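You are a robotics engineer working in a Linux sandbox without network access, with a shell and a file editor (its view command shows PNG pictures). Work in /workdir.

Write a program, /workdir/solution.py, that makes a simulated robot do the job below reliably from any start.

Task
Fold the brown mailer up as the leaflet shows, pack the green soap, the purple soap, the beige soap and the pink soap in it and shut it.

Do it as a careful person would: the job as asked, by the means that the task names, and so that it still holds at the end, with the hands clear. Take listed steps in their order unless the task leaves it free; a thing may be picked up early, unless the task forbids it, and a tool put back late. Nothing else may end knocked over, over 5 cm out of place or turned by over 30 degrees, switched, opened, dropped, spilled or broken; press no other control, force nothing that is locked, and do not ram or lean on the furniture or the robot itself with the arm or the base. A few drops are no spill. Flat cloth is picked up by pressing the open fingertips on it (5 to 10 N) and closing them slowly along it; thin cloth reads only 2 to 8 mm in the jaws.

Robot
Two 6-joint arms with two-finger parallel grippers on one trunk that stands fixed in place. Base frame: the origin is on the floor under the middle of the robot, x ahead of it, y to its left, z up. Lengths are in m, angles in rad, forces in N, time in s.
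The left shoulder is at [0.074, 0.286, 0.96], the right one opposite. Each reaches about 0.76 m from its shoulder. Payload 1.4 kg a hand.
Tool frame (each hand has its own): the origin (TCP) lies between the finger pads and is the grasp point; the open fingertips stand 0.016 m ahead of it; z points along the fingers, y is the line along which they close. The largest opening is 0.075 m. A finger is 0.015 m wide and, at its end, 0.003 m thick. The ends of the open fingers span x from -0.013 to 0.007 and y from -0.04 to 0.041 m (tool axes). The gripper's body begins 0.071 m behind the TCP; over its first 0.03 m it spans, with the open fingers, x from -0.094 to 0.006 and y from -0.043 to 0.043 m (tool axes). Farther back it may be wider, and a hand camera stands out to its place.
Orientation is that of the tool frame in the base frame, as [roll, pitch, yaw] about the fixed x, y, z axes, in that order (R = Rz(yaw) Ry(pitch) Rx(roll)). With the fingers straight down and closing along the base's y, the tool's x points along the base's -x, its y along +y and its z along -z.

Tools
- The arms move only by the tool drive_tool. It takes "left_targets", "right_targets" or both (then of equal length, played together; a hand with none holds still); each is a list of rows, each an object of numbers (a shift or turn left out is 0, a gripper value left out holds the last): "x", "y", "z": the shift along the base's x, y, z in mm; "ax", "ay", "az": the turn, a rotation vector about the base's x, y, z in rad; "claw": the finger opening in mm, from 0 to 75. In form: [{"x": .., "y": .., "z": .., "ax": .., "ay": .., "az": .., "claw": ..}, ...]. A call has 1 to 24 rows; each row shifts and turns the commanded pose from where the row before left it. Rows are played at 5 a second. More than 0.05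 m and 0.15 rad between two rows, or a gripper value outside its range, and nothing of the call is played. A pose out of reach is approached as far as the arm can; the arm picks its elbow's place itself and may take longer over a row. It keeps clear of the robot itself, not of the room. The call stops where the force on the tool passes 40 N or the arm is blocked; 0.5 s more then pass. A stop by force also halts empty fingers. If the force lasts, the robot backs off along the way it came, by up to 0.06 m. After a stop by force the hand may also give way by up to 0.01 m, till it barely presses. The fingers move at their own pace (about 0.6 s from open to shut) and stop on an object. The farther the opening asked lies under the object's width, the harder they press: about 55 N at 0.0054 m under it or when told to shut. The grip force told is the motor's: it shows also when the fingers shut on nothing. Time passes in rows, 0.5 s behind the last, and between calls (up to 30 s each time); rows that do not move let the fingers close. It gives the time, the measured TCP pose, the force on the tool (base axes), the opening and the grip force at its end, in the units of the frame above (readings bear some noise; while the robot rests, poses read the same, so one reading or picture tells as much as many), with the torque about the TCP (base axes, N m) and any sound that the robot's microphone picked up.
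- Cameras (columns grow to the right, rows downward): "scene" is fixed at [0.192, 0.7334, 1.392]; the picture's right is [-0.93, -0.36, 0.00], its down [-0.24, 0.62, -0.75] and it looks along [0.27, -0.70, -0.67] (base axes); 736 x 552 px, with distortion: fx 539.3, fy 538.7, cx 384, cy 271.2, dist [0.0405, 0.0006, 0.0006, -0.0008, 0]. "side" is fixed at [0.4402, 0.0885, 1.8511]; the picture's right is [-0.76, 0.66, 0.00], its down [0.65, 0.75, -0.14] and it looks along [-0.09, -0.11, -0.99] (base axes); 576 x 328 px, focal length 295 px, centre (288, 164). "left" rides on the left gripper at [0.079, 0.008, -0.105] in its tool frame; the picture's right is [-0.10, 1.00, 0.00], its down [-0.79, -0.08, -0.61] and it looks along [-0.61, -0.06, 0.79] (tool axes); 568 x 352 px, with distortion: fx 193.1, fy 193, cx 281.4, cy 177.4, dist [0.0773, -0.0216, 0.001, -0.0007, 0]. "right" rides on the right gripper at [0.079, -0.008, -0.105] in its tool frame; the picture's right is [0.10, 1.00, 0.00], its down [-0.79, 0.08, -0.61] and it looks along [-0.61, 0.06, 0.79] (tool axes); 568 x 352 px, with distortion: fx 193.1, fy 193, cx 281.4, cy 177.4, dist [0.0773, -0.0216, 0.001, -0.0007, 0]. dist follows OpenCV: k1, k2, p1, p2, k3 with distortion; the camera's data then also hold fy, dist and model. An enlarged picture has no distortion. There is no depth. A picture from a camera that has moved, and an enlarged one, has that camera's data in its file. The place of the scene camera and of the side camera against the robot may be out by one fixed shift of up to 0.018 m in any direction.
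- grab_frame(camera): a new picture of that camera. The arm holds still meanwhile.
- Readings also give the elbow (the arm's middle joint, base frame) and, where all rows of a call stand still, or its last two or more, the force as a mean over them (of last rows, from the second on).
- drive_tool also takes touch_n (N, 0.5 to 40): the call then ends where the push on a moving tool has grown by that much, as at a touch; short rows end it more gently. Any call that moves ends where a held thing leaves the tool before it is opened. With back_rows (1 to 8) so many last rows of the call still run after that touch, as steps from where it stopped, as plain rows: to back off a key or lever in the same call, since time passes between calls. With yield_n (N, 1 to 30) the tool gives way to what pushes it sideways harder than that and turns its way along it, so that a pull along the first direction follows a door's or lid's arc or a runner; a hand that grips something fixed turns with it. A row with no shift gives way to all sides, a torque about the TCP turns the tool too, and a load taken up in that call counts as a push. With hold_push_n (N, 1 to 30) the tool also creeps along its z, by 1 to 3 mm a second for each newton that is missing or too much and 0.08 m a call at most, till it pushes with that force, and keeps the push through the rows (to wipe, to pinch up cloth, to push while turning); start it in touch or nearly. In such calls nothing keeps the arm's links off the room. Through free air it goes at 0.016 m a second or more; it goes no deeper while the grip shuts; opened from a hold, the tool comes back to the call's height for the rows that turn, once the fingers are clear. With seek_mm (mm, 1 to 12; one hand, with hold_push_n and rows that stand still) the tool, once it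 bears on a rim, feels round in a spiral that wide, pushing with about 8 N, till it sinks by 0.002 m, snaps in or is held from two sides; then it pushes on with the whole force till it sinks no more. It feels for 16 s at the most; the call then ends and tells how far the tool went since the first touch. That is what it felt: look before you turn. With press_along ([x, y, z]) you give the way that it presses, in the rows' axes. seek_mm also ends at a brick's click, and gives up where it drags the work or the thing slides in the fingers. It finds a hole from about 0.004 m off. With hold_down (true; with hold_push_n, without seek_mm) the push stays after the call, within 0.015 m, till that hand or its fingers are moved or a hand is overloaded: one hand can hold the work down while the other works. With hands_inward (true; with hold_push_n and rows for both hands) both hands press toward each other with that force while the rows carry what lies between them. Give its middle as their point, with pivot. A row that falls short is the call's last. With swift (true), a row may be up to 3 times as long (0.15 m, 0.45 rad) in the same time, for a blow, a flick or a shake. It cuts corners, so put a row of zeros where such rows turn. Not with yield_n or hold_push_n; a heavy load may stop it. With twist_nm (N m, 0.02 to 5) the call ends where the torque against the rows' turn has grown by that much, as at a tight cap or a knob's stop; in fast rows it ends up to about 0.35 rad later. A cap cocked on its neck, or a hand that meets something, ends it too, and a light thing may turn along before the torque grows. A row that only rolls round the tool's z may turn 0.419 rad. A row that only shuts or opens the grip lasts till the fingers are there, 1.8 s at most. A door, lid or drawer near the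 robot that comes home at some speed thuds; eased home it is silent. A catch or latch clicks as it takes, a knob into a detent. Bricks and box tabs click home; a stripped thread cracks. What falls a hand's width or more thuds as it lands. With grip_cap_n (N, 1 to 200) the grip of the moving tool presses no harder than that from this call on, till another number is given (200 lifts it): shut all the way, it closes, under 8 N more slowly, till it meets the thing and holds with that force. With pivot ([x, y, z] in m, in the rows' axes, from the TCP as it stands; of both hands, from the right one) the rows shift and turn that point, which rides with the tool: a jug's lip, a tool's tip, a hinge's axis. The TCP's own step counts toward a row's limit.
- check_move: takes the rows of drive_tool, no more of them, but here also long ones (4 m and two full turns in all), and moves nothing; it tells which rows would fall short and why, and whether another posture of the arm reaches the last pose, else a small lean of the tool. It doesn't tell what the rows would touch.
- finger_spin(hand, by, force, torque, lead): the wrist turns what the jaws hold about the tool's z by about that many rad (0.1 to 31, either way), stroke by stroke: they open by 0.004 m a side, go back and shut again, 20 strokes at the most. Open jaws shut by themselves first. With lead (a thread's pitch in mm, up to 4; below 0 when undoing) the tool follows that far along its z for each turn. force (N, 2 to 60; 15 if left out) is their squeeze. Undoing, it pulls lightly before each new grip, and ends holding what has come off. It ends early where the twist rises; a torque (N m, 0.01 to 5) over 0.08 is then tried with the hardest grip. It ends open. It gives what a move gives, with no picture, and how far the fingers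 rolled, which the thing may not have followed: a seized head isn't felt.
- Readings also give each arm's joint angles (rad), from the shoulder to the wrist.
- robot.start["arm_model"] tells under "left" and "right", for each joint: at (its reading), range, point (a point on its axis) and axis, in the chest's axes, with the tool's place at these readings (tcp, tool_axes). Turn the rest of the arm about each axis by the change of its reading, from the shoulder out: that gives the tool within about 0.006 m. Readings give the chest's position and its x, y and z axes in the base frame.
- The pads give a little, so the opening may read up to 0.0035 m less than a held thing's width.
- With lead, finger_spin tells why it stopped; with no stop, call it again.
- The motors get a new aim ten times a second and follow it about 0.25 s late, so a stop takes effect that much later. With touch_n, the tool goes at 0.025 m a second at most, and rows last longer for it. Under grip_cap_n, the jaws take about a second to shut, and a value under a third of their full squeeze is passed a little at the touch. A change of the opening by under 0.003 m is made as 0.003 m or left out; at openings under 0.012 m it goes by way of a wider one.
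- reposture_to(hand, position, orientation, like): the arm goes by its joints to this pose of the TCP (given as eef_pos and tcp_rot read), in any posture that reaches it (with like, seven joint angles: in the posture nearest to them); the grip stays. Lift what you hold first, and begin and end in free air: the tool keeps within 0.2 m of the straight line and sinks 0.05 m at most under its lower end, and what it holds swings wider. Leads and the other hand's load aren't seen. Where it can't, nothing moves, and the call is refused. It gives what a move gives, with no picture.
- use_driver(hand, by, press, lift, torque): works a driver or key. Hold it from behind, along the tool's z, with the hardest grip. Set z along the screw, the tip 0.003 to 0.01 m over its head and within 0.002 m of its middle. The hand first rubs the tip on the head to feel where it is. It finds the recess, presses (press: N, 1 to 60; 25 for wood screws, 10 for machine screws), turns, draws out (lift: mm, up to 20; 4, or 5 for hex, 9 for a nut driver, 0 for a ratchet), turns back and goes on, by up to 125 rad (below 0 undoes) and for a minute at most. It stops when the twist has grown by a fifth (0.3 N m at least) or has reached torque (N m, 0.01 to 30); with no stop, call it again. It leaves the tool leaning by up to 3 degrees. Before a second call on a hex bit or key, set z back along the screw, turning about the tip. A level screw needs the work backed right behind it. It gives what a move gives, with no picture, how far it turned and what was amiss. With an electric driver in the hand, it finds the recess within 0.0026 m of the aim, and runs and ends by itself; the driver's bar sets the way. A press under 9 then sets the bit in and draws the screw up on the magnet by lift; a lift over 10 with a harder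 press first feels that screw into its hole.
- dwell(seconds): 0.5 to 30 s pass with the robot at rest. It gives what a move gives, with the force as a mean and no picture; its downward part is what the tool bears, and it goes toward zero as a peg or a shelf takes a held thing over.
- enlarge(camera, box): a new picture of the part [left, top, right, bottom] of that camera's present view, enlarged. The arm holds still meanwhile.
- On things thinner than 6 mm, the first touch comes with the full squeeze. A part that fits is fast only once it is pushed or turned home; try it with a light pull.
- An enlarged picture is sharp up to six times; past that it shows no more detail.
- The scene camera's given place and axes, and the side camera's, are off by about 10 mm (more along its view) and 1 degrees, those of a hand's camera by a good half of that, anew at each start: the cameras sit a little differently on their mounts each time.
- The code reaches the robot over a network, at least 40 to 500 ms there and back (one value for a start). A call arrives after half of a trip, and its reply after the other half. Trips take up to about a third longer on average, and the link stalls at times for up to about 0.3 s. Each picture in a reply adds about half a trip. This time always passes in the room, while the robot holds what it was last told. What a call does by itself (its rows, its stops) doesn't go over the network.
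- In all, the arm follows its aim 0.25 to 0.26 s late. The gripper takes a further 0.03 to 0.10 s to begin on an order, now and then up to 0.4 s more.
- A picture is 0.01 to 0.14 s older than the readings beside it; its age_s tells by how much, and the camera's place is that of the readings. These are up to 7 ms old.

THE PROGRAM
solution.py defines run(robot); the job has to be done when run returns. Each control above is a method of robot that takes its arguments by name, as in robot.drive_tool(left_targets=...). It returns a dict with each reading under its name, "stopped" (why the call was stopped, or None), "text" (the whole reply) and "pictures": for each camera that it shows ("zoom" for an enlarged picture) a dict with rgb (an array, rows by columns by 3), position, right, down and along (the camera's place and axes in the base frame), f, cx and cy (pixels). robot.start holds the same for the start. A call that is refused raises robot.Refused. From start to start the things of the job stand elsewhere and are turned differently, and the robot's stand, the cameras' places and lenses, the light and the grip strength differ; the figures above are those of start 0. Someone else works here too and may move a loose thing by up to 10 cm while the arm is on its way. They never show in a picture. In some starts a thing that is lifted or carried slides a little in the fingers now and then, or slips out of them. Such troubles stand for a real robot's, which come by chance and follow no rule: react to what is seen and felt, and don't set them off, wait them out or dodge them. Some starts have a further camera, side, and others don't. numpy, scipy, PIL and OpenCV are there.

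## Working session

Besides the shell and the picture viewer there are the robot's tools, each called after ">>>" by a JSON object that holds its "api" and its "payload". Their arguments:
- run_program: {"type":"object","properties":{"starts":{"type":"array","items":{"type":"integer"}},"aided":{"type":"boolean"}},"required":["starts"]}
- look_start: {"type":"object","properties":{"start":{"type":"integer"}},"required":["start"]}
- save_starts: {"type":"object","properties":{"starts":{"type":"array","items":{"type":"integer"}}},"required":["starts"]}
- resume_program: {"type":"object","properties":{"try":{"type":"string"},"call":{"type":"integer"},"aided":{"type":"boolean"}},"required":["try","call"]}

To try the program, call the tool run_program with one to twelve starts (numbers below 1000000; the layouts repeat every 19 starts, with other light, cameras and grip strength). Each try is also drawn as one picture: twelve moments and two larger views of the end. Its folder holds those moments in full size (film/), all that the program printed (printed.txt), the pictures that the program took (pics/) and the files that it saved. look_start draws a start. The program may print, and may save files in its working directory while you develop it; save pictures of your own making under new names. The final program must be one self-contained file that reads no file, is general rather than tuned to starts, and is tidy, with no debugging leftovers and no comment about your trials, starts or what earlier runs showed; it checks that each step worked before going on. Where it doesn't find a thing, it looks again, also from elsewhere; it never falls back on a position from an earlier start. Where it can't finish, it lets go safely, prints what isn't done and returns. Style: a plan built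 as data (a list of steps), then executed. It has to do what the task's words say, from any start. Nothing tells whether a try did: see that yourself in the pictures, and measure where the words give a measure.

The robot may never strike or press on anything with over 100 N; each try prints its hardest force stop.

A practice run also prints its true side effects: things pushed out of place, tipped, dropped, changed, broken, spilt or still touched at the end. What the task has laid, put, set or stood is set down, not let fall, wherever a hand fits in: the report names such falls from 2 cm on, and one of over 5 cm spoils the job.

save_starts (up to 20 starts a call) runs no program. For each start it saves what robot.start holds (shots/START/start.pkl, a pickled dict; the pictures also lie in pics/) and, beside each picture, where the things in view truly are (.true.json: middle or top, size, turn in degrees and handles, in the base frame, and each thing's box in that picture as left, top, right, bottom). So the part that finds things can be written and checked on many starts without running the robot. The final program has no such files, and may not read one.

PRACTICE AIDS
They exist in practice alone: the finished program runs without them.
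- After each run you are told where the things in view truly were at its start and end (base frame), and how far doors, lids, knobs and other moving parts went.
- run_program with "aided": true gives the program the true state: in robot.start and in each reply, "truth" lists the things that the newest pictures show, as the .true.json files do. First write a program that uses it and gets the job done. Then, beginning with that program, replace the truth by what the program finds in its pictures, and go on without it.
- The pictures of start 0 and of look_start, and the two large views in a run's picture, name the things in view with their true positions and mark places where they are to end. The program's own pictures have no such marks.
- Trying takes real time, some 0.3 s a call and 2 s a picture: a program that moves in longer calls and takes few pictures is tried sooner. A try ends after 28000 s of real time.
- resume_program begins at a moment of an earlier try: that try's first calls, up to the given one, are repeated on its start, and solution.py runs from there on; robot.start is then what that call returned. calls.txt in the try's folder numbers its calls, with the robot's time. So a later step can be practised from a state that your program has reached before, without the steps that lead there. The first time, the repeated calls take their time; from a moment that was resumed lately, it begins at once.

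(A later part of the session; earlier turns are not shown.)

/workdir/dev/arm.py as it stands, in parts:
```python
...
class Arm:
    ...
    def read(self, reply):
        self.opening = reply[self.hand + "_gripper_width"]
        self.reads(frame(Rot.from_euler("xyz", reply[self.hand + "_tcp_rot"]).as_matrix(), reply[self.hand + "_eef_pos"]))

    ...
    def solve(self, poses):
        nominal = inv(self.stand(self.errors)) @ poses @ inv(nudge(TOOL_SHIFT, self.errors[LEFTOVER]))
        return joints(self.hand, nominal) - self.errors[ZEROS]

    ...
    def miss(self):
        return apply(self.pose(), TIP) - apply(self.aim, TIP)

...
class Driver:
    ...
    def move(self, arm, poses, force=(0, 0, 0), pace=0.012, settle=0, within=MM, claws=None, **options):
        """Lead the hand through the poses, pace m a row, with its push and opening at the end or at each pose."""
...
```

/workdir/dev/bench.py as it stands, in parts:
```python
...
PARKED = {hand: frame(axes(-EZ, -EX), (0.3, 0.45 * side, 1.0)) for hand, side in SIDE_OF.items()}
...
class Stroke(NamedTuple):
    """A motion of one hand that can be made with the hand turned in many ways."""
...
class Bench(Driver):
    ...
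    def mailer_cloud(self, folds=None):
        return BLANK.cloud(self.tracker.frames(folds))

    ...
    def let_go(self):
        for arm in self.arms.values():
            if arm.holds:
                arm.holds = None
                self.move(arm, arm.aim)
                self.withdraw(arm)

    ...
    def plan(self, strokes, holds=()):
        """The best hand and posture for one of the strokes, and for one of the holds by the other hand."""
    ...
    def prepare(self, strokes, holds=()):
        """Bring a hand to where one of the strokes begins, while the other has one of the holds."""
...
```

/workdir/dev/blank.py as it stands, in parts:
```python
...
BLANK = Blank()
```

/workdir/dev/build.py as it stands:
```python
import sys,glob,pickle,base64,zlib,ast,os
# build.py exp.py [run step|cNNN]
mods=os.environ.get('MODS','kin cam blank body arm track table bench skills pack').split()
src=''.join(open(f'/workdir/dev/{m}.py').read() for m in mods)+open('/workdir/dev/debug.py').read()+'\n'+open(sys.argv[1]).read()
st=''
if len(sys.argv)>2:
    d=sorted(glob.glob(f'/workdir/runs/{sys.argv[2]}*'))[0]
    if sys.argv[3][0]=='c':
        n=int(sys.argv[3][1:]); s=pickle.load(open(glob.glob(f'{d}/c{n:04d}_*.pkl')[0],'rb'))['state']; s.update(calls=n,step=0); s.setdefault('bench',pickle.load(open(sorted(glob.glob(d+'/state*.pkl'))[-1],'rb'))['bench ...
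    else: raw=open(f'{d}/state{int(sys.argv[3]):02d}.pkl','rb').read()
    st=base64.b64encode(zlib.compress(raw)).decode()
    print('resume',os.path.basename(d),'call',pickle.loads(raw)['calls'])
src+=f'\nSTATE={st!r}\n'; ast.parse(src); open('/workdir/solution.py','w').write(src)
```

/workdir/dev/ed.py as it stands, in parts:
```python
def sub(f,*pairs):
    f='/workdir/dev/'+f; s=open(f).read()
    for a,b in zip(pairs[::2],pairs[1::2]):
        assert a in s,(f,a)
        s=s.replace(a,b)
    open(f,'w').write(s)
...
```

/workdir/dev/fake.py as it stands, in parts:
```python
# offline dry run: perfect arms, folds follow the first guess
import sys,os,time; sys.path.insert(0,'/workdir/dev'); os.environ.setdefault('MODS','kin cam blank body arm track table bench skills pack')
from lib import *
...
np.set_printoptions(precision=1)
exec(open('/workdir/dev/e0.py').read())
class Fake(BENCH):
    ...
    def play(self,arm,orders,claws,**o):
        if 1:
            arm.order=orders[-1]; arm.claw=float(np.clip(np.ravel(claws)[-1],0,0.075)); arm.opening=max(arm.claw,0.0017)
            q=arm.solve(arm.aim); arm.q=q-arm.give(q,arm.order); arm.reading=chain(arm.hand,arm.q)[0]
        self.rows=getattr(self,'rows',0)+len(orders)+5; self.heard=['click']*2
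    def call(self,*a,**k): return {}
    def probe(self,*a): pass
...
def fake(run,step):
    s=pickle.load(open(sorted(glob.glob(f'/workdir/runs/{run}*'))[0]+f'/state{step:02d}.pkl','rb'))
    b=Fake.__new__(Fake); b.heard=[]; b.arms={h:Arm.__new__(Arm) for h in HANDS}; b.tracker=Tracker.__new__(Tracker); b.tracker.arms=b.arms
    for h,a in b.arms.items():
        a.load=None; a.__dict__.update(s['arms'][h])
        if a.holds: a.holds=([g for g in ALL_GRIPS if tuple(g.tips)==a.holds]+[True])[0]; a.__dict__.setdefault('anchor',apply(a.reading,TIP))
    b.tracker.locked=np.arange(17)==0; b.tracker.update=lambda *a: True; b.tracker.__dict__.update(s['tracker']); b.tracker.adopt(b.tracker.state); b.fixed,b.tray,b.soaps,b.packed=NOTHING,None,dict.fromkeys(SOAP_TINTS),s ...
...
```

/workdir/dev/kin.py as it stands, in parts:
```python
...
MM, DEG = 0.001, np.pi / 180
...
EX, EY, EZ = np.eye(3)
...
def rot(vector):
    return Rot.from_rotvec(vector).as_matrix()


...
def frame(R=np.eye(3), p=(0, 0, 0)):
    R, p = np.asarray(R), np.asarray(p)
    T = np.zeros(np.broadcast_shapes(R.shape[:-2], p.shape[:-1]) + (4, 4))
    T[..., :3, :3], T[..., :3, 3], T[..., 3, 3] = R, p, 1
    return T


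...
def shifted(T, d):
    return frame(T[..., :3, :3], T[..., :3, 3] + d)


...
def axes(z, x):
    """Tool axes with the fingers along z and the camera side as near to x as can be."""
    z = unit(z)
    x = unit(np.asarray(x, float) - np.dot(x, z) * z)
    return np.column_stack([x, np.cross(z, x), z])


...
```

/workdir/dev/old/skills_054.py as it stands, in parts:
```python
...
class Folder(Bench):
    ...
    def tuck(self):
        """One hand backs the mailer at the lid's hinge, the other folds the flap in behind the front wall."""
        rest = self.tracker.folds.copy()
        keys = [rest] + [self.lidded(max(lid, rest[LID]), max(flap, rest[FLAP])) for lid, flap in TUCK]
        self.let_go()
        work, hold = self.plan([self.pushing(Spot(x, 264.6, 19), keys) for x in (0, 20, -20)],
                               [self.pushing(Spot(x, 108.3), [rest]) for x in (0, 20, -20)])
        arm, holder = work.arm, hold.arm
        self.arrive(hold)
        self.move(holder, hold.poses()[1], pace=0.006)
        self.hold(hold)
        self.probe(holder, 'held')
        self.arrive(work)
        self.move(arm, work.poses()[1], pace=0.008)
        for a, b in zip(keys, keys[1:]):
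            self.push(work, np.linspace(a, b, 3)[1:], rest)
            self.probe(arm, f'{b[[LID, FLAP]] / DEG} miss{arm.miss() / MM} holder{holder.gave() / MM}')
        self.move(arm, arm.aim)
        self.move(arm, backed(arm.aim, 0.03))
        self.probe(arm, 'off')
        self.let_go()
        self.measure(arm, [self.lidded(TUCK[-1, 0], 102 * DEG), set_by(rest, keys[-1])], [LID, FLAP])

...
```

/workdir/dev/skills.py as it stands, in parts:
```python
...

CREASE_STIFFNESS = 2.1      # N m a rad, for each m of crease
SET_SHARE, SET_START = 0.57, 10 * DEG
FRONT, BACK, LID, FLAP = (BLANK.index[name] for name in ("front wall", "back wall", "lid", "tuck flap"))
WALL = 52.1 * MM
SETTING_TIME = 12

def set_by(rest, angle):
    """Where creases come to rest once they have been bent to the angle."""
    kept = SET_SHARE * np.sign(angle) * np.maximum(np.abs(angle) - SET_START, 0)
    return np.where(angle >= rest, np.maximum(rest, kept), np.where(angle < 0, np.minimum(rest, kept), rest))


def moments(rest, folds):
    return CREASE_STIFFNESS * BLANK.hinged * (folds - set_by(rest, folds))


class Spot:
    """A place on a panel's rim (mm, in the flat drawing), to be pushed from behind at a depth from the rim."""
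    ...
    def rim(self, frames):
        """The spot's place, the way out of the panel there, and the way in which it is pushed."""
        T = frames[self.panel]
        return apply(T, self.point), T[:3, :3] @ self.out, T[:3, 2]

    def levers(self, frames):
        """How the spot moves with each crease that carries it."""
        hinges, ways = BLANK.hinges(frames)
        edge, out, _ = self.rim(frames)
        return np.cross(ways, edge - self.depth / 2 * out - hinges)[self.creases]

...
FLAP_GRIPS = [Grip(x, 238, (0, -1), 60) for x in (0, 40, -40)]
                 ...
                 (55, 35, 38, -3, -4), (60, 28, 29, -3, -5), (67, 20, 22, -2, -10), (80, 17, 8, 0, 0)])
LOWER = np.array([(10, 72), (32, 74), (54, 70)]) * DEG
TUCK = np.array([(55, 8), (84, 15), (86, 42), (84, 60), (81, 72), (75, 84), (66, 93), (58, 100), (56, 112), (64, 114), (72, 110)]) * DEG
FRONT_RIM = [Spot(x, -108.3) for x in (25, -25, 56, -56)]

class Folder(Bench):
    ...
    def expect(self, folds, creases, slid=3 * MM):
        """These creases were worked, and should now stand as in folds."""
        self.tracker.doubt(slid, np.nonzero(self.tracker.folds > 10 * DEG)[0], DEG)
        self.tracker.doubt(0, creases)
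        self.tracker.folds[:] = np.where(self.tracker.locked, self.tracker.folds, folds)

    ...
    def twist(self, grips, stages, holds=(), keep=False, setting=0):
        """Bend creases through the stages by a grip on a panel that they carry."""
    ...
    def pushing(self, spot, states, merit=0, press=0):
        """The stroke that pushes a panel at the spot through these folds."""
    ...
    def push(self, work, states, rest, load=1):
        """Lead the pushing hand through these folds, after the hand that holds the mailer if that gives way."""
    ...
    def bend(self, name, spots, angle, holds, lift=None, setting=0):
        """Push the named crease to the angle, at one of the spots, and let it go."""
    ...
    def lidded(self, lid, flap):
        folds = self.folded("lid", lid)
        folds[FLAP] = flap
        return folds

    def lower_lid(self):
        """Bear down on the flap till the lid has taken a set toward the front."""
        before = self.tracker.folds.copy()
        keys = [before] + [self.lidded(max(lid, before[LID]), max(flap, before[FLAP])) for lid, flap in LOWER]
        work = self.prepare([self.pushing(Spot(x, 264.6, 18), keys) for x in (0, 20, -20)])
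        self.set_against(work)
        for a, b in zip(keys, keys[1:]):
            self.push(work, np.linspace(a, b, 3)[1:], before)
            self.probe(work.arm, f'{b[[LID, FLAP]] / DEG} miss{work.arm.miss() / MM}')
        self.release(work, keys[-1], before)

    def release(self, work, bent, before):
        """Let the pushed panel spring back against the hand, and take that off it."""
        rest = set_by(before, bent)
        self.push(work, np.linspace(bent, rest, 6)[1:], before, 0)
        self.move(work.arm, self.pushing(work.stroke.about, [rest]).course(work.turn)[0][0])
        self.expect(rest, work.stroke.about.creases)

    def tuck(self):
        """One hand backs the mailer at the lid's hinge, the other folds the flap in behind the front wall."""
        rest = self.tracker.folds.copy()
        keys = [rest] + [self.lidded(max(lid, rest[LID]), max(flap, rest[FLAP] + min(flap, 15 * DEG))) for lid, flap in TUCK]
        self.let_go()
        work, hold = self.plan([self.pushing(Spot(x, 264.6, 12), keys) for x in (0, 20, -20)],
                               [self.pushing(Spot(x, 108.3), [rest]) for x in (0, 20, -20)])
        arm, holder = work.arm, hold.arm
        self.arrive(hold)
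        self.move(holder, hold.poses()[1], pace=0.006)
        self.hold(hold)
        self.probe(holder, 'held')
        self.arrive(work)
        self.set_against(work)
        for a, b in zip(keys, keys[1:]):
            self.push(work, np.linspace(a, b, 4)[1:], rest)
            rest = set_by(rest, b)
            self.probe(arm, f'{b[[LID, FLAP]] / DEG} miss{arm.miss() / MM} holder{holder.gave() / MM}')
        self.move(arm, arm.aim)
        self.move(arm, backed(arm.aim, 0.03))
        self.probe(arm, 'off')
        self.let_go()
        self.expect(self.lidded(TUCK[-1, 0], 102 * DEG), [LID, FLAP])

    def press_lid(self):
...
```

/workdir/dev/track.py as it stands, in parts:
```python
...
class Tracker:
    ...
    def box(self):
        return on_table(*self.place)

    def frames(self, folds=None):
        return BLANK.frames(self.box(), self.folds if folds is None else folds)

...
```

View /workdir/runs/063_start11/film.png

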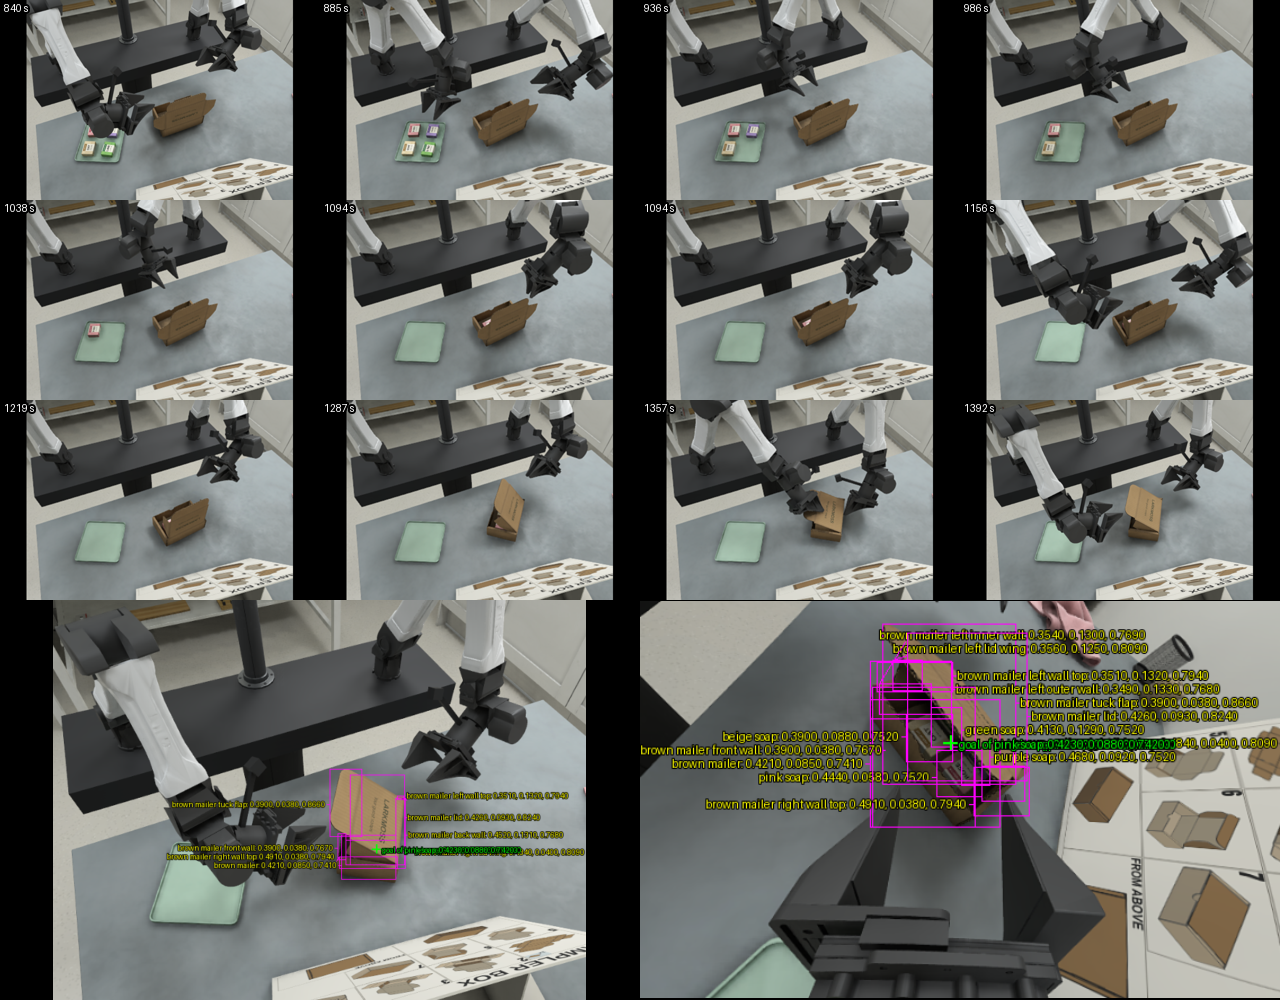

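```bash
cd /workdir; cat dev/ed.py dev/lib.py dev/pics.py; python3 - <<'E'
import sys; sys.path.insert(0,'/workdir/dev')
s=open('/workdir/dev/skills.py').read()
s=s.replace('''CREASE_STIFFNESS = 2.1      # N m a rad, for each m of crease
SET_SHARE''','''SET_SHARE''')
s=s.replace('''WALL = 52.1 * MM
''','''CREASE_STIFFNESS = BLANK.hinged * [{"lid": 1.2, "wing": 1.2, "flap": 5}.get(name.split()[-1], 2.1) for name in BLANK.names]
WALL, LID_LENGTH, FLAP_LENGTH = 52.1 * MM, 109.3 * MM, 47 * MM
''')
s=s.replace("return CREASE_STIFFNESS * BLANK.hinged * (folds","return CREASE_STIFFNESS * (folds")
a=s.index('LOWER = np.array'); b=s.index('FRONT_RIM =')
s=s[:a]+'''SKID = np.array([-16, 0, 4]) * MM
SKID_TURNS = np.array([rot(EZ * way) @ rot(EX * 50 * DEG) @ axes(-EZ, EY) for way in np.arange(-48, 49, 8) * DEG])
TUCK = np.array([(52, 0), (52, 96), (52, 112), (60, 112), (69, 110)]) * DEG
'''+s[b:]
a=s.index('    def lower_lid'); b=s.index('    def release')
s=s[:a]+'''    def buckled(self, flap):
        """The folds with the flap at this angle, and the lid leaning back till the flap's rim is over the lid's hinge."""
        return self.lidded(-np.arctan2(FLAP_LENGTH * np.sin(flap), LID_LENGTH + FLAP_LENGTH * np.cos(flap)) - 0.04 * flap, flap)

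    def skidding(self, spot, states):
        """The stroke that bears down on the spot with the sloping side of the shut fingers, through these folds."""
        def course(turns):
            merit, turns = 3 * turns[..., 1, 2], self.tracker.box()[:3, :3] @ turns
            poses = [frame(turns, spot.rim(self.tracker.frames(folds))[0] - turns @ SKID) for folds in states]
            return [shifted(poses[0], 0.02 * EZ), *poses], merit
        scenes = [self.mailer_cloud(folds)[~np.isin(BLANK.skin_owner, (LID, FLAP))] for folds in states]
        return Stroke(course, SKID_TURNS, [self.mailer_cloud(), *scenes], [0] * (len(states) + 1), spot, 16)

    def crease_flap(self, angle, setting):
        """Press the kinked flap's rim straight down, so that the flap folds and the table takes the push."""
        before, spot = self.tracker.folds.copy(), Spot(0, 264.6, 0)
        keys = [before] + [self.buckled(flap) for flap in np.linspace(before[FLAP], angle, 5)[1:]]
        work = self.prepare([self.skidding(spot, keys)])
        arm = work.arm
        self.move(arm, shifted(work.poses()[1], 3 * MM * EZ), pace=0.008, settle=2, within=1.5 * MM)
        self.probe(arm, f'set miss{arm.miss() / MM}')
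        for folds, pose in zip(keys[1:], work.poses()[2:]):
            force = np.linalg.lstsq(spot.levers(self.tracker.frames(folds))[1:], moments(before, folds)[[LID, FLAP]], rcond=None)[0]
            self.move(arm, pose, force, pace=0.006, settle=2, within=2 * MM)
            self.probe(arm, f'{folds[[LID, FLAP]] / DEG} f{force} miss{arm.miss() / MM}')
        self.call("dwell", seconds=setting)
        self.probe(arm, f'set miss{arm.miss() / MM}')
        rest = set_by(before, keys[-1])
        self.move(arm, self.skidding(spot, [rest]).course(work.turn)[0][::-1], pace=0.008)
        self.expect(rest, [LID, FLAP])

'''+s[b:]
a=s.index('        keys = [rest] + [self.lidded(max(lid'); b=s.index('        arm, holder = work.arm, hold.arm')
s=s[:a]+'''        keys = [rest] + [self.lidded(max(lid, rest[LID]), max(flap, rest[FLAP])) for lid, flap in TUCK]
        self.let_go()
        work, hold = self.plan([self.pushing(Spot(0, 264.6, 15), keys)], [self.pushing(Spot(0, 108.3, 9), [rest])])
'''+s[b:]
open('/workdir/dev/skills.py','w').write(s)
e=open('/workdir/dev/e0.py').read()
e+='''def kink(b): b.twist(FLAP_GRIPS,[({'tuck flap':45,'lid':-16},9)])
def skid(b,angle=125,setting=10): b.crease_flap(angle*DEG,setting)
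def lowerlid(b,angle=78): b.bend('lid',[Spot(x,217.6,15) for x in (0,25,-25)],angle*DEG,())
def tuck(b): b.tuck()
def presslid(b): b.press_lid()
'''
open('/workdir/dev/e0.py','w').write(e)
E
cat > /tmp/f.py <<'E'
exec(open('/workdir/dev/fake.py').read())
import copy
b=fake('063',14); b.quiet=False; b.sight=lambda a:None
def tr(n,f,*a):
    print(n); t=time.time()
    try: f(b,*a); b.let_go()
    except Trouble as e: print('  TROUBLE',e)
    print('   ',b.tracker.folds[[LID,FLAP]]/DEG,round(time.time()-t,1))
tr('kink',kink)
s=b.tracker.state.copy()
for yaw in (-85,-60,-40,-20,0):
    b.tracker.state[:]=s; b.tracker.place[:]=0.42,0.08,yaw*DEG; print('YAW',yaw)
    for a in b.arms.values(): a.aim=PARKED[a.hand]; b.play(a,[a.solve(a.aim)],0.02)
    tr('skid',skid); b.tracker.folds[FLAP]=78*DEG
    tr('lower',lowerlid); b.tracker.folds[LID]=45*DEG
    tr('tuck',tuck); tr('press',presslid)
E
python3 /tmp/f.py
```

```text
def sub(f,*pairs):
    f='/workdir/dev/'+f; s=open(f).read()
    for a,b in zip(pairs[::2],pairs[1::2]):
        assert a in s,(f,a)
        s=s.replace(a,b)
    open(f,'w').write(s)
def between(f,a,b,new):
    f='/workdir/dev/'+f; s=open(f).read(); i=s.index(a); j=s.index(b,i+1) if b else len(s)
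    open(f,'w').write(s[:i]+new+s[j:])
import sys,glob,pickle,numpy as np,cv2,os
from PIL import Image
from scipy.optimize import least_squares
from scipy import ndimage
np.set_printoptions(suppress=True,linewidth=200,precision=2)
for _f in os.environ.get('MODS','kin cam').split(): exec(compile(open(f'/workdir/dev/{_f}.py').read(),f'/workdir/dev/{_f}.py','exec'))
rad,deg=np.radians,np.degrees
def load(f):
    d=pickle.load(open(f[:-4]+'.pkl','rb')); d['pic']['rgb']=np.array(Image.open(f[:-4]+'.png').convert('RGB')); d['name']=f; return d
def reading(r,h): return frame(Rot.from_euler('xyz',r[h+'_tcp_rot']).as_matrix(),r[h+'_eef_pos'])
def montage(ims,out='/tmp/m.png',cols=3):
    h=max(i.shape[0] for i in ims); w=max(i.shape[1] for i in ims); W=np.zeros((h*((len(ims)+cols-1)//cols),w*cols,3),np.uint8)
    for k,i in enumerate(ims): W[k//cols*h:k//cols*h+i.shape[0],k%cols*w:k%cols*w+i.shape[1]]=np.clip(i,0,255)
    Image.fromarray(W).save(out)
def shot(f):
    d=pickle.load(open(f,'rb')); d['pic']['rgb']=cv2.imdecode(d['rgb'],1); return d
import sys,os; sys.path.insert(0,'/workdir/dev')
from lib import *
ims=[]
for c in map(int,sys.argv[2:]):
    d=pickle.load(open(glob.glob(f'/workdir/runs/{sys.argv[1]}*/c{c:04d}_*.pkl')[0],'rb')); im=cv2.imdecode(d['rgb'],1); cv2.putText(im,str(c),(4,14),0,0.5,(255,255,0)); ims.append(im)
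montage(ims,cols=int(os.environ.get('C',3)))
kink
   l s2.7 z[ 6  0 -8] x[-8  0 -6] at[-40  58 182]
    [-3.4 19.9] 1.0
YAW -85
skid
   l s3.9 z[-4  6 -6] x[-3  5  8] at[-10  66 211]
    [-11.4  65.6] 0.4
lower
   l s3.7 z[ 6  0 -8] x[-7 -4 -5] at[  0  85 144]
    [38.8 78. ] 0.7
tuck
   l s4.1 z[ 5 -2 -8] x[-8 -1 -5] at[ 0 59 43]
   r s4.0 z[-5  5 -7] x[ 8  2 -5] at[  0 -50 116]
    [ 69. 102.] 0.8
press
   r s4.2 z[-5  5 -7] x[ 8  2 -5] at[ 20 -30  91]
    [90. 90.] 0.4
YAW -60
skid
   l s4.3 z[-2  7 -6] x[-2  6  8] at[ -5  68 211]
    [-11.4  65.6] 0.2
lower
   l s4.0 z[ 7 -3 -7] x[-6 -8 -3] at[  0  81 143]
    [38.8 78. ] 0.7
tuck
   l s4.2 z[ 7 -3 -7] x[-6 -8 -3] at[ 0 63 43]
   r s4.0 z[-2  5 -8] x[10  1 -2] at[  0 -49 114]
    [ 69. 102.] 0.6
press
   r s4.2 z[-3  7 -7] x[10  1 -3] at[-20 -31  90]
    [90. 90.] 0.5
YAW -40
skid
   l s4.3 z[ 1  8 -6] x[1 6 8] at[  3  69 211]
    [-11.4  65.6] 0.2
lower
   l s4.1 z[ 4 -4 -8] x[-9 -1 -4] at[  0  78 144]
    [38.8 78. ] 0.6
tuck
   l s4.2 z[ 4 -4 -8] x[-9 -1 -4] at[ 0 59 43]
   r s4.0 z[-2  5 -8] x[10  1 -2] at[  0 -49 114]
    [ 69. 102.] 0.6
press
   r s4.2 z[-3  7 -7] x[10  1 -3] at[ 20 -31  90]
    [90. 90.] 0.5
YAW -20
skid
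   l s4.2 z[ 3  7 -6] x[3 6 8] at[  8  67 211]
    [-11.4  65.6] 0.2
lower
   l s4.1 z[ 2 -4 -9] x[-10   0  -2] at[  0  77 144]
    [38.8 78. ] 0.6
tuck
   l s4.2 z[  1  -2 -10] x[-10   0  -1] at[ 0 59 43]
   r s4.0 z[-3  7 -7] x[ 8 -2 -5] at[  0 -49 115]
    [ 69. 102.] 0.6
press
   r s4.2 z[-3  7 -7] x[ 8 -2 -5] at[-20 -30  91]
    [90. 90.] 0.4
YAW 0
skid
   l s3.8 z[ 5  6 -6] x[4 5 8] at[ 13  64 211]
    [-11.4  65.6] 0.3
lower
   l s4.0 z[ 0 -9 -5] x[-4  5 -8] at[  0  79 144]
    [38.8 78. ] 0.9
tuck
   l s4.2 z[ 0 -7 -7] x[-4  6 -7] at[ 0 61 43]
   r s4.1 z[ 0  7 -7] x[-9 -3 -3] at[  0 -49 114]
    [ 69. 102.] 0.7
press
   r s4.2 z[ 0  7 -7] x[-9 -3 -3] at[-20 -30  90]
    [90. 90.] 0.4
```

```bash
cd /workdir; (cat dev/e0.py; echo "STEPS=[0]*14+[(kink,),(skid,),(go,0.42,0.08,-30),(lowerlid,),(tuck,),(presslid,)]") > /tmp/e.py; python3 dev/build.py /tmp/e.py 063 14
```

```text
resume 063_start11 call 767
```

>>> {"api": "resume_program", "payload": {"try": "063_start11", "call": 767, "aided": true}}

```text
start 11: the program ran to its end; ended at 1467 s after 151 calls; force stops 0; side effects: none; picture: runs/064_start11/film.png
truly, at the start (base frame, m): brown mailer middle [0.373, 0.154, 0.741], turned -109.0 degrees; green soap middle [0.428, -0.239, 0.754], turned 149.0 degrees; brown mailer inside top [0.377, 0.152, 0.742], turned -109.0 degrees; purple soap middle [0.358, -0.204, 0.754], turned 152.0 degrees; beige soap middle [0.396, -0.303, 0.754], turned 155.0 degrees; pink soap middle [0.326, -0.269, 0.754], turned 158.0 degrees; green soap tray middle [0.377, -0.254, 0.745], turned 154.0 degrees; brown mailer right front ear middle [0.261, 0.077, 0.741], turned to -0.0 degrees (shut 90.0, open 0.0); brown mailer right wall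 top middle [0.327, 0.019, 0.741], turned to 0.0 degrees (shut 90.0, open 0.0); brown mailer right inner wall middle [0.318, -0.008, 0.741], turned to 0.0 degrees (shut 90.0, open 0.0); brown mailer right outer wall middle [0.337, 0.046, 0.741], turned to -0.0 degrees (shut 90.0, open 0.0); brown mailer right back ear middle [0.415, 0.024, 0.741], turned to 0.0 degrees (shut 90.0, open 0.0); brown mailer front wall middle [0.295, 0.18, 0.741], turned to 0.0 degrees (shut 90.0, open 0.0); brown mailer back wall middle [0.451, 0.127, 0.741], turned to -0.0 degrees (shut 90.0, open 0.0); brown mailer right lid wing middle [0.498, 0.009, 0.741], turned to 0.0 degrees (shut 90.0, open 0.0); brown mailer left front ear middle [0.332, 0.283, 0.741], turned to -0.0 degrees (shut 90.0, open 0.0)
truly, at the end (base frame, m): brown mailer middle [0.327, -0.083, 0.741], turned -30.0 degrees; green soap middle [0.317, -0.038, 0.752], turned 150.0 degrees; brown mailer inside top [0.329, -0.08, 0.742], turned -30.0 degrees; purple soap middle [0.371, -0.07, 0.752], turned 149.0 degrees; beige soap middle [0.296, -0.074, 0.752], turned 145.0 degrees; pink soap middle [0.357, -0.109, 0.752], turned 150.0 degrees; brown mailer right lid wing middle [0.411, -0.093, 0.849], turned to 89.4 degrees (shut 90.0, open 0.0); brown mailer right wall top middle [0.4, -0.125, 0.794], turned to 83.0 degrees (shut 90.0, open 0.0); brown mailer tuck flap middle [0.341, -0.059, 0.911], turned to 67.7 degrees (shut 90.0, open 0.0); brown mailer lid middle [0.353, -0.038, 0.849], turned to 1.3 degrees (shut 90.0, open 0.0); brown mailer right inner wall middle [0.398, -0.124, 0.769], turned to 96.1 degrees (shut 90.0, open 0.0); brown mailer right outer wall middle [0.403, -0.127, 0.768], turned to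 89.5 degrees (shut 90.0, open 0.0); brown mailer front wall middle [0.299, -0.132, 0.767], turned to 89.6 degrees (shut 90.0, open 0.0); brown mailer back wall middle [0.355, -0.035, 0.768], turned to 91.4 degrees (shut 90.0, open 0.0); brown mailer left lid wing middle [0.277, -0.016, 0.849], turned to 90.5 degrees (shut 90.0, open 0.0); brown mailer left wall top middle [0.254, -0.041, 0.794], turned to 83.7 degrees (shut 90.0, open 0.0)
truly, parts that move: brown mailer right front ear turns from 90 (shut) to 0 (open) degrees: -0 at the start, -0 to 89.5 on the way, 89.5 at the end; brown mailer right wall top turns from 90 (shut) to 0 (open) degrees: 0 at the start, 0 to 83 on the way, 83 at the end; brown mailer right inner wall turns from 90 (shut) to 0 (open) degrees: 0 at the start, 0 to 96.2 on the way, 96.1 at the end; brown mailer right outer wall turns from 90 (shut) to 0 (open) degrees: -0 at the start, -0 to 89.5 on the way, 89.5 at the end; brown mailer right back ear turns from 90 (shut) to 0 (open) degrees: 0 at the start, 0 to 89.5 on the way, 89.5 at the end; brown mailer front wall turns from 90 (shut) to 0 (open) degrees: 0 at the start, 0 to 89.6 on the way, 89.6 at the end; brown mailer back wall turns from 90 (shut) to 0 (open) degrees: -0 at the start, -0 to 91.5 on the way, 91.4 at the end; brown mailer right lid wing turns from 90 (shut) to 0 (open) degrees: 0 at the start, 0 to 165.7 on the way, 89.4 at the end
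.95 d2.1 lwg=91(91) M(418, 80, 741, -30, 0) est[422.1  81.2 -30.4]
== 17 c833 t1350 real161 cpu7 lowerlid
  c833 arrive l s4.2 z[ 5 -2 -8] x[ -1 -10   2]
  c835 look l 0.85 d1.1
  c842 probe set miss[-0.5 -0.5 -0. ] tip[ -0.3  63.7 146.6] z[ 5.4 -2.3 -8.1] w0.0 g44 F[-0.4 -0.9  0.2]
  c846 probe 27 miss[ 0.4 -0.2 -0.5] holder[0. 0. 0.] tip[  0.3  19.2 138.1] z[ 5.4 -2.2 -8.1] w0.0 g43 F[ 0.  -1.5  1.4] lid=2(7) M(402, 53, 741, -31, 0) est[422.2  82.4 -30.3]
  c850 probe 53 miss[-1.   1.3 -3.2] holder[0. 0. 0.] tip[ -1.8 -14.7 109. ] z[ 5.4 -2.2 -8.2] w0.0 g44 F[ 0.2 -1.   2.6] lid=2(5) M(382, 19, 741, -28, 0) est[422.2  82.4 -30.3]
  c854 probe 78 miss[-1.5  0.6 -3.4] holder[0. 0. 0.] tip[ -1.5 -34.9  70.4] z[ 5.4 -2.2 -8.1] w0.0 g44 F[ 0.8 -1.6  1.1] lid=2(2) M(370, -4, 741, -26, 0) est[422.2  82.4 -30.3]
  c860 survey 0.38 d0.2 lid=39(2)
  c863 survey 0.91 d98.3 lid=1(-1) tf=41(54)
== 18 c863 t1388 real216 cpu9 tuck
  c863 arrive l s4.1 z[ 5 -5 -7] x[-7 -7  0]
  c865 look l 0.82 d2.4
  c868 probe held tip[ 2.7 64.7 45.3] z[ 5.3 -5.2 -6.7] w0.0 g44 F[ 2.8 -2.2 -2.6]
  c868 arrive r s4.1 z[ 0  6 -8] x[-10   0   0]
  c870 look r 0.95 d2.7
  c880 probe [52.  41.4] miss[ 2.1 -1.5  1.3] holder[-2.2 -0.4 -0. ] tip[  1.8 -64.1 121. ] z[ 0.   5.8 -8.1] w0.0 g41 F[-0.  -1.   0.2] lid=0(1) tf=42(68)
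  c884 probe [52. 96.] miss[-1.3 -1.  -3.9] holder[-2.5 -0.4 -0. ] tip[ -1.2 -52.   89.5] z[-0.1  5.8 -8.2] w0.0 g41 F[ 0.4 -2.7  1.5]
  c888 probe [ 52. 112.] miss[-0.7 -2.  -3.7] holder[-3.2 -0.3 -0. ] tip[ -0.5 -45.3  85.9] z[-0.1  5.8 -8.1] w0.0 g41 F[ 0.2 -2.7  1.1]
  c892 probe [ 60. 112.] miss[1.5 0.4 0. ] holder[-3.5 -0.3 -0. ] tip[ -0.2 -46.8  76.1] z[ 0.   5.9 -8.1] w0.0 g41 F[ 0.4 -2.6  1.1]
  c896 probe [ 69. 110.] miss[3.8 1.3 6. ] holder[-3.6 -0.2 -0. ] tip[  1.  -48.7  65.4] z[ 0.1  6.  -8. ] w0.0 g41 F[ 0.4 -3.   1.8]
  c899 probe off tip[ -4.9 -68.5  83.5] z[-0.1  5.9 -8.1] w0.0 g41 F[-0.1 -4.1  4.2]
  c906 survey 0.95 d5.2 tf=68(68) lwg=89(91) M(369, -8, 741, -27, 0) est[374.3  -7.  -27. ]
== 19 c906 t1448 real282 cpu11 presslid
  c906 arrive l s4.2 z[ 4 -4 -8] x[-4 -9  2]
  c908 look l 0.92 d0.6
  c912 probe down tip[ 11.3 -19.1  38.2] z[ 3.8 -3.5 -8.6] w0.0 g40 F[ 4.3 -5.7 -7.3] tf=67(90) M(331, -80, 741, -33, 0) est[374.4  -6.7 -26.8]
  c914 probe pressed tip[  9.7 -19.2  37.5] z[ 3.7 -3.5 -8.6] w0.0 g40 F[ 1.9 -3.8 -7.1]
  c918 survey 0.94 d89.8 lid=4(1) tf=90(68) lwg=78(90) M(327, -83, 741, -30, 0) est[333.1 -83.  -29.9]
== end c918 t1466 real315
```

```bash
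cd /workdir; head -24 runs/064_start11/printed.txt | cut -c1-230
```

```text
== 14 c767 t0 real0 cpu1 kink
  c767 arrive l s2.7 z[ 6  0 -8] x[-8  0 -6]
  c770 look l 0.98 d1.3 fw=90(90) bw=90 rbe=90(90) rfe=90(90) row=90(90) rwtT=84(83) riw=96(96) rwg=90(90) lbe=90 lfe=90 low=90 lwtT=84(84) liw=96 lwg=92(91) M(433, 47, 741, -85, 0) est[439.1  48.3 -84.7]
  c776 probe twisted tip[-39.8  69.1 175.5] z[ 5.9  3.8 -7.1] w1.7 g57 F[ 0.2  1.8 -9.2] tf=0(37) M(433, 47, 748, -86, 7) est[439.1  48.3 -84.7]
  c783 survey 0.96 d3.5 lid=-3(-1) tf=18(16) M(431, 47, 741, -85, 0) est[436.4  47.8 -85.2]
== 15 c783 t1244 real35 cpu2 skid
  c783 arrive l s3.8 z[-4  6 -6] x[-3  5  8]
  c787 look l 0.92 d1.3
  c791 probe set miss[-0.2 -1.1  0.8] tip[ -9.4  64.6 214.4] z[-4.   6.5 -6.4] w0.0 g44 F[ 0.3  0.2 -1.1]
  c795 probe [-14.8  44.5] f[ -0.1  -0.  -13.1] miss[ -6.9  -1.1 -25.8] tip[-10.1  69.4 176.9] z[-4.   6.1 -6.8] w0.0 g43 F[-1.1  0.8  1. ] tf=18(78) M(432, 47, 741, -85, 0) est[435.   47.9 -85.5]
  c799 probe [-22.6  71.4] f[ -0.3  -0.  -12.7] miss[ -7.1  -1.4 -22.3] tip[-10.1  71.2 166. ] z[-3.9  6.  -7. ] w0.0 g43 F[-1.   0.2  0.3] tf=18(91) M(432, 49, 741, -85, 0) est[435.   47.9 -85.5]
  c803 probe [-28.3  98.2] f[ -0.4  -0.  -13.5] miss[-0.7 -1.6 -3.5] tip[ -8.9  78.6 164.7] z[-4.   6.4 -6.5] w0.0 g43 F[ -2.7  -1.9 -11.1] lid=-3(-6) tf=18(101)
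  c807 probe [-30.1 125. ] f[ -0.7  -0.1 -16. ] miss[ 7.8 -1.6 14.8] tip[ -8.7  87.2 162.5] z[-4.   6.9 -6.1] w0.0 g43 F[ -1.8  -7.8 -19.8] lid=-3(-14) tf=18(111)
  c809 probe set miss[ 5.5 -1.6 15.3] tip[ -8.6  85.2 162.8] z[-4.1  6.9 -6. ] w0.0 g43 F[ -2.   -6.9 -20.4]
  c815 survey 0.95 d5.0 lid=3 tf=67(68) lwg=97(91)
== 16 c815 t1310 real117 cpu5 go 0.42 0.08 -30
  c815 arrive l s1.6 z[  2   0 -10] x[-10   0  -2]
  c819 look l 0.86 d1.6
  c833 survey 0.95 d2.1 lwg=91(91) M(418, 80, 741, -30, 0) est[422.1  81.2 -30.4]
== 17 c833 t1350 real161 cpu7 lowerlid
  c833 arrive l s4.2 z[ 5 -2 -8] x[ -1 -10   2]
  c835 look l 0.85 d1.1
  c842 probe set miss[-0.5 -0.5 -0. ] tip[ -0.3  63.7 146.6] z[ 5.4 -2.3 -8.1] w0.0 g44 F[-0.4 -0.9  0.2]
  c846 probe 27 miss[ 0.4 -0.2 -0.5] holder[0. 0. 0.] tip[  0.3  19.2 138.1] z[ 5.4 -2.2 -8.1] w0.0 g43 F[ 0.  -1.5  1.4] lid=2(7) M(402, 53, 741, -31, 0) est[422.2  82.4 -30.3]
```

```bash
cd /workdir; python3 - <<'E'
import sys; sys.path.insert(0,'/workdir/dev')
from ed import *
sub('skills.py','''[{"lid": 1.2, "wing": 1.2, "flap": 5}.get(name.split()[-1], 2.1) for name in BLANK.names]''','''[1.2 if "wing" in name else 2.1 for name in BLANK.names]''',
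 "TUCK = np.array([(52, 0), (52, 96), (52, 112), (60, 112), (69, 110)]) * DEG","TUCK = np.array([(4, 100), (25, 108), (45, 111), (58, 112), (69, 110)]) * DEG")
E
(cat dev/e0.py; echo "STEPS=[0]*17+[(tuck,),(presslid,)]") > /tmp/e.py; python3 dev/build.py /tmp/e.py 064 17
```

```text
resume 064_start11 call 833
```

>>> {"api": "resume_program", "payload": {"try": "064_start11", "call": 833, "aided": true}}

```text
start 11: the program ran to its end; ended at 1421 s after 52 calls; force stops 0; side effects: none; picture: runs/065_start11/film.png
truly, at the start (base frame, m): brown mailer middle [0.373, 0.154, 0.741], turned -109.0 degrees; green soap middle [0.428, -0.239, 0.754], turned 149.0 degrees; brown mailer inside top [0.377, 0.152, 0.742], turned -109.0 degrees; purple soap middle [0.358, -0.204, 0.754], turned 152.0 degrees; beige soap middle [0.396, -0.303, 0.754], turned 155.0 degrees; pink soap middle [0.326, -0.269, 0.754], turned 158.0 degrees; green soap tray middle [0.377, -0.254, 0.745], turned 154.0 degrees; brown mailer right front ear middle [0.261, 0.077, 0.741], turned to -0.0 degrees (shut 90.0, open 0.0); brown mailer right wall top middle [0.327, 0.019, 0.741], turned to 0.0 degrees (shut 90.0, open 0.0); brown mailer right inner wall middle [0.318, -0.008, 0.741], turned to 0.0 degrees (shut 90.0, open 0.0); brown mailer right outer wall middle [0.337, 0.046, 0.741], turned to -0.0 degrees (shut 90.0, open 0.0); brown mailer right back ear middle [0.415, 0.024, 0.741], turned to 0.0 degrees (shut 90.0, open 0.0); brown mailer front wall middle [0.295, 0.18, 0.741], turned to 0.0 degrees (shut 90.0, open 0.0); brown mailer back wall middle [0.451, 0.127, 0.741], turned to -0.0 degrees (shut 90.0, open 0.0); brown mailer right lid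 wing middle [0.498, 0.009, 0.741], turned to 0.0 degrees (shut 90.0, open 0.0); brown mailer left front ear middle [0.332, 0.283, 0.741], turned to -0.0 degrees (shut 90.0, open 0.0)
truly, at the end (base frame, m): brown mailer middle [0.373, -0.006, 0.741], turned -21.0 degrees; green soap middle [0.355, 0.038, 0.752], turned 158.0 degrees; brown mailer inside top [0.375, -0.002, 0.742], turned -21.0 degrees; purple soap middle [0.415, 0.014, 0.752], turned 160.0 degrees; beige soap middle [0.339, -0.005, 0.752], turned 157.0 degrees; pink soap middle [0.402, -0.024, 0.752], turned 161.0 degrees; brown mailer right lid wing middle [0.457, -0.003, 0.849], turned to 89.7 degrees (shut 90.0, open 0.0); brown mailer tuck flap middle [0.384, 0.021, 0.911], turned to 67.5 degrees (shut 90.0, open 0.0); brown mailer right wall top middle [0.452, -0.036, 0.794], turned to 83.0 degrees (shut 90.0, open 0.0); brown mailer lid middle [0.392, 0.043, 0.849], turned to 1.4 degrees (shut 90.0, open 0.0); brown mailer right inner wall middle [0.449, -0.035, 0.769], turned to 96.1 degrees (shut 90.0, open 0.0); brown mailer right outer wall middle [0.455, -0.037, 0.768], turned to 89.5 degrees (shut 90.0, open 0.0); brown mailer front wall middle [0.353, -0.058, 0.767], turned to 89.4 degrees (shut 90.0, open 0.0); brown mailer left lid wing middle [0.314, 0.053, 0.849], turned to 90.9 degrees (shut 90.0, open 0.0); brown mailer back wall middle [0.393, 0.046, 0.768], turned to 91.2 degrees (shut 90.0, open 0.0); brown mailer left wall top middle [0.294, 0.025, 0.794], turned to 83.7 degrees (shut 90.0, open 0.0)
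truly, parts that move: brown mailer right front ear turns from 90 (shut) to 0 (open) degrees: -0 at the start, -0 to 89.5 on the way, 89.5 at the end; brown mailer right wall top turns from 90 (shut) to 0 (open) degrees: 0 at the start, 0 to 83 on the way, 83 at the end; brown mailer right inner wall turns from 90 (shut) to 0 (open) degrees: 0 at the start, 0 to 96.2 on the way, 96.1 at the end; brown mailer right outer wall turns from 90 (shut) to 0 (open) degrees: -0 at the start, -0 to 89.5 on the way, 89.5 at the end; brown mailer right back ear turns from 90 (shut) to 0 (open) degrees: 0 at the start, 0 to 0 on the way, 0 at the end; brown mailer front wall turns from 90 (shut) to 0 (open) degrees: 0 at the start, 0 to 89.6 on the way, 89.4 at the end; brown mailer back wall turns from 90 (shut) to 0 (open) degrees: -0 at the start, -0 to 91.4 on the way, 91.2 at the end; brown mailer right lid wing turns from 90 (shut) to 0 (open) degrees: 0 at the start, 0 to 90.1 on the way, 89.7 at the end
== 17 c833 t0 real0 cpu1 tuck
  c833 arrive l s4.1 z[ 2 -5 -8] x[ 3 -7  6]
  c835 look l 0.94 d0.6 fw=90 bw=90(90) lid=2(1) tf=67(68) rbe=90 rfe=90 row=90 rwtT=84(83) riw=96(96) rwg=90(90) lbe=90 lfe=90 low=90(90) lwtT=84(84) liw=96(96) lwg=91(91) M(418, 80, 741, -30, 0) est[422.3  81.4 -30.6]
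  c838 probe held tip[-1.2 63.8 40.5] z[ 2.2 -5.5 -8.1] w0.0 g43 F[ 1.9 -1.  -0.3]
  c838 arrive r s4.2 z[ 0  7 -7] x[-10   0   0]
  c840 look r 0.97 d1.9
  c847 probe [  4. 100.] miss[-2.  -0.  -6.7] holder[ 0.5 -0.7  0. ] tip[ -0.2  15.3 149.3] z[-0.1  7.3 -6.8] w0.0 g42 F[ 1.3 -3.8  1.7] lid=2(5) tf=67(110)
  c851 probe [ 25. 108.] miss[-1.  -2.1 -9.5] holder[ 0.4 -1.2  0. ] tip[  2.2 -18.1 120.9] z[-0.1  7.3 -6.8] w0.0 g42 F[-0.5 -1.1  0.3] lid=2(-0) tf=67(68)
  c855 probe [ 45. 111.] miss[ 3.  -3.5 -6.3] holder[ 0.3 -1.3  0. ] tip[  6.9 -38.9  96.3] z[ 0.2  7.4 -6.8] w0.0 g41 F[-0.5  1.  -2.2] M(417, 80, 741, -30, 0) est[423.4  79.7 -30.1]
  c859 probe [ 58. 112.] miss[7.1 1.6 1.1] holder[ 0.2 -1.5  0. ] tip[  7.4 -41.2  80.3] z[ 0.2  7.5 -6.6] w0.0 g42 F[ 0.8 -1.8  0.8]
  c863 probe [ 69. 110.] miss[0.7 2.9 1.8] holder[ 0.3 -1.5  0. ] tip[  2.3 -48.3  61.7] z[ 0.   7.5 -6.6] w0.0 g42 F[-0.7 -0.5 -1.3]
  c866 probe off tip[  1.6 -72.8  77.7] z[-0.   7.5 -6.7] w0.0 g42 F[-0.1 -4.8  3.2]
  c873 survey 0.97 d1.7 M(416, 78, 741, -30, 0) est[421.2  78.9 -30. ]
== 18 c873 t1401 real75 cpu3 presslid
  c873 arrive l s4.2 z[ 7 -3 -7] x[-4 -9  0]
  c875 look l 0.82 d1.0
  c879 probe down tip[-18.4 -29.   30.8] z[ 6.2 -2.5 -7.4] w0.0 g44 F[ 5.6 -3.4 -5.3] lid=1(1) M(374, -2, 741, -22, 0) est[420.9  78.9 -30.1]
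  c881 probe pressed tip[-24.2 -29.5  26.1] z[ 6.  -2.4 -7.6] w0.0 g44 F[ 1.7 -1.7 -4. ]
  c885 survey 0.97 d86.8 lid=4(1) tf=90(68) M(373, -6, 741, -21, 0) est[378.5  -5.6 -21.1]
== end c885 t1420 real104
```

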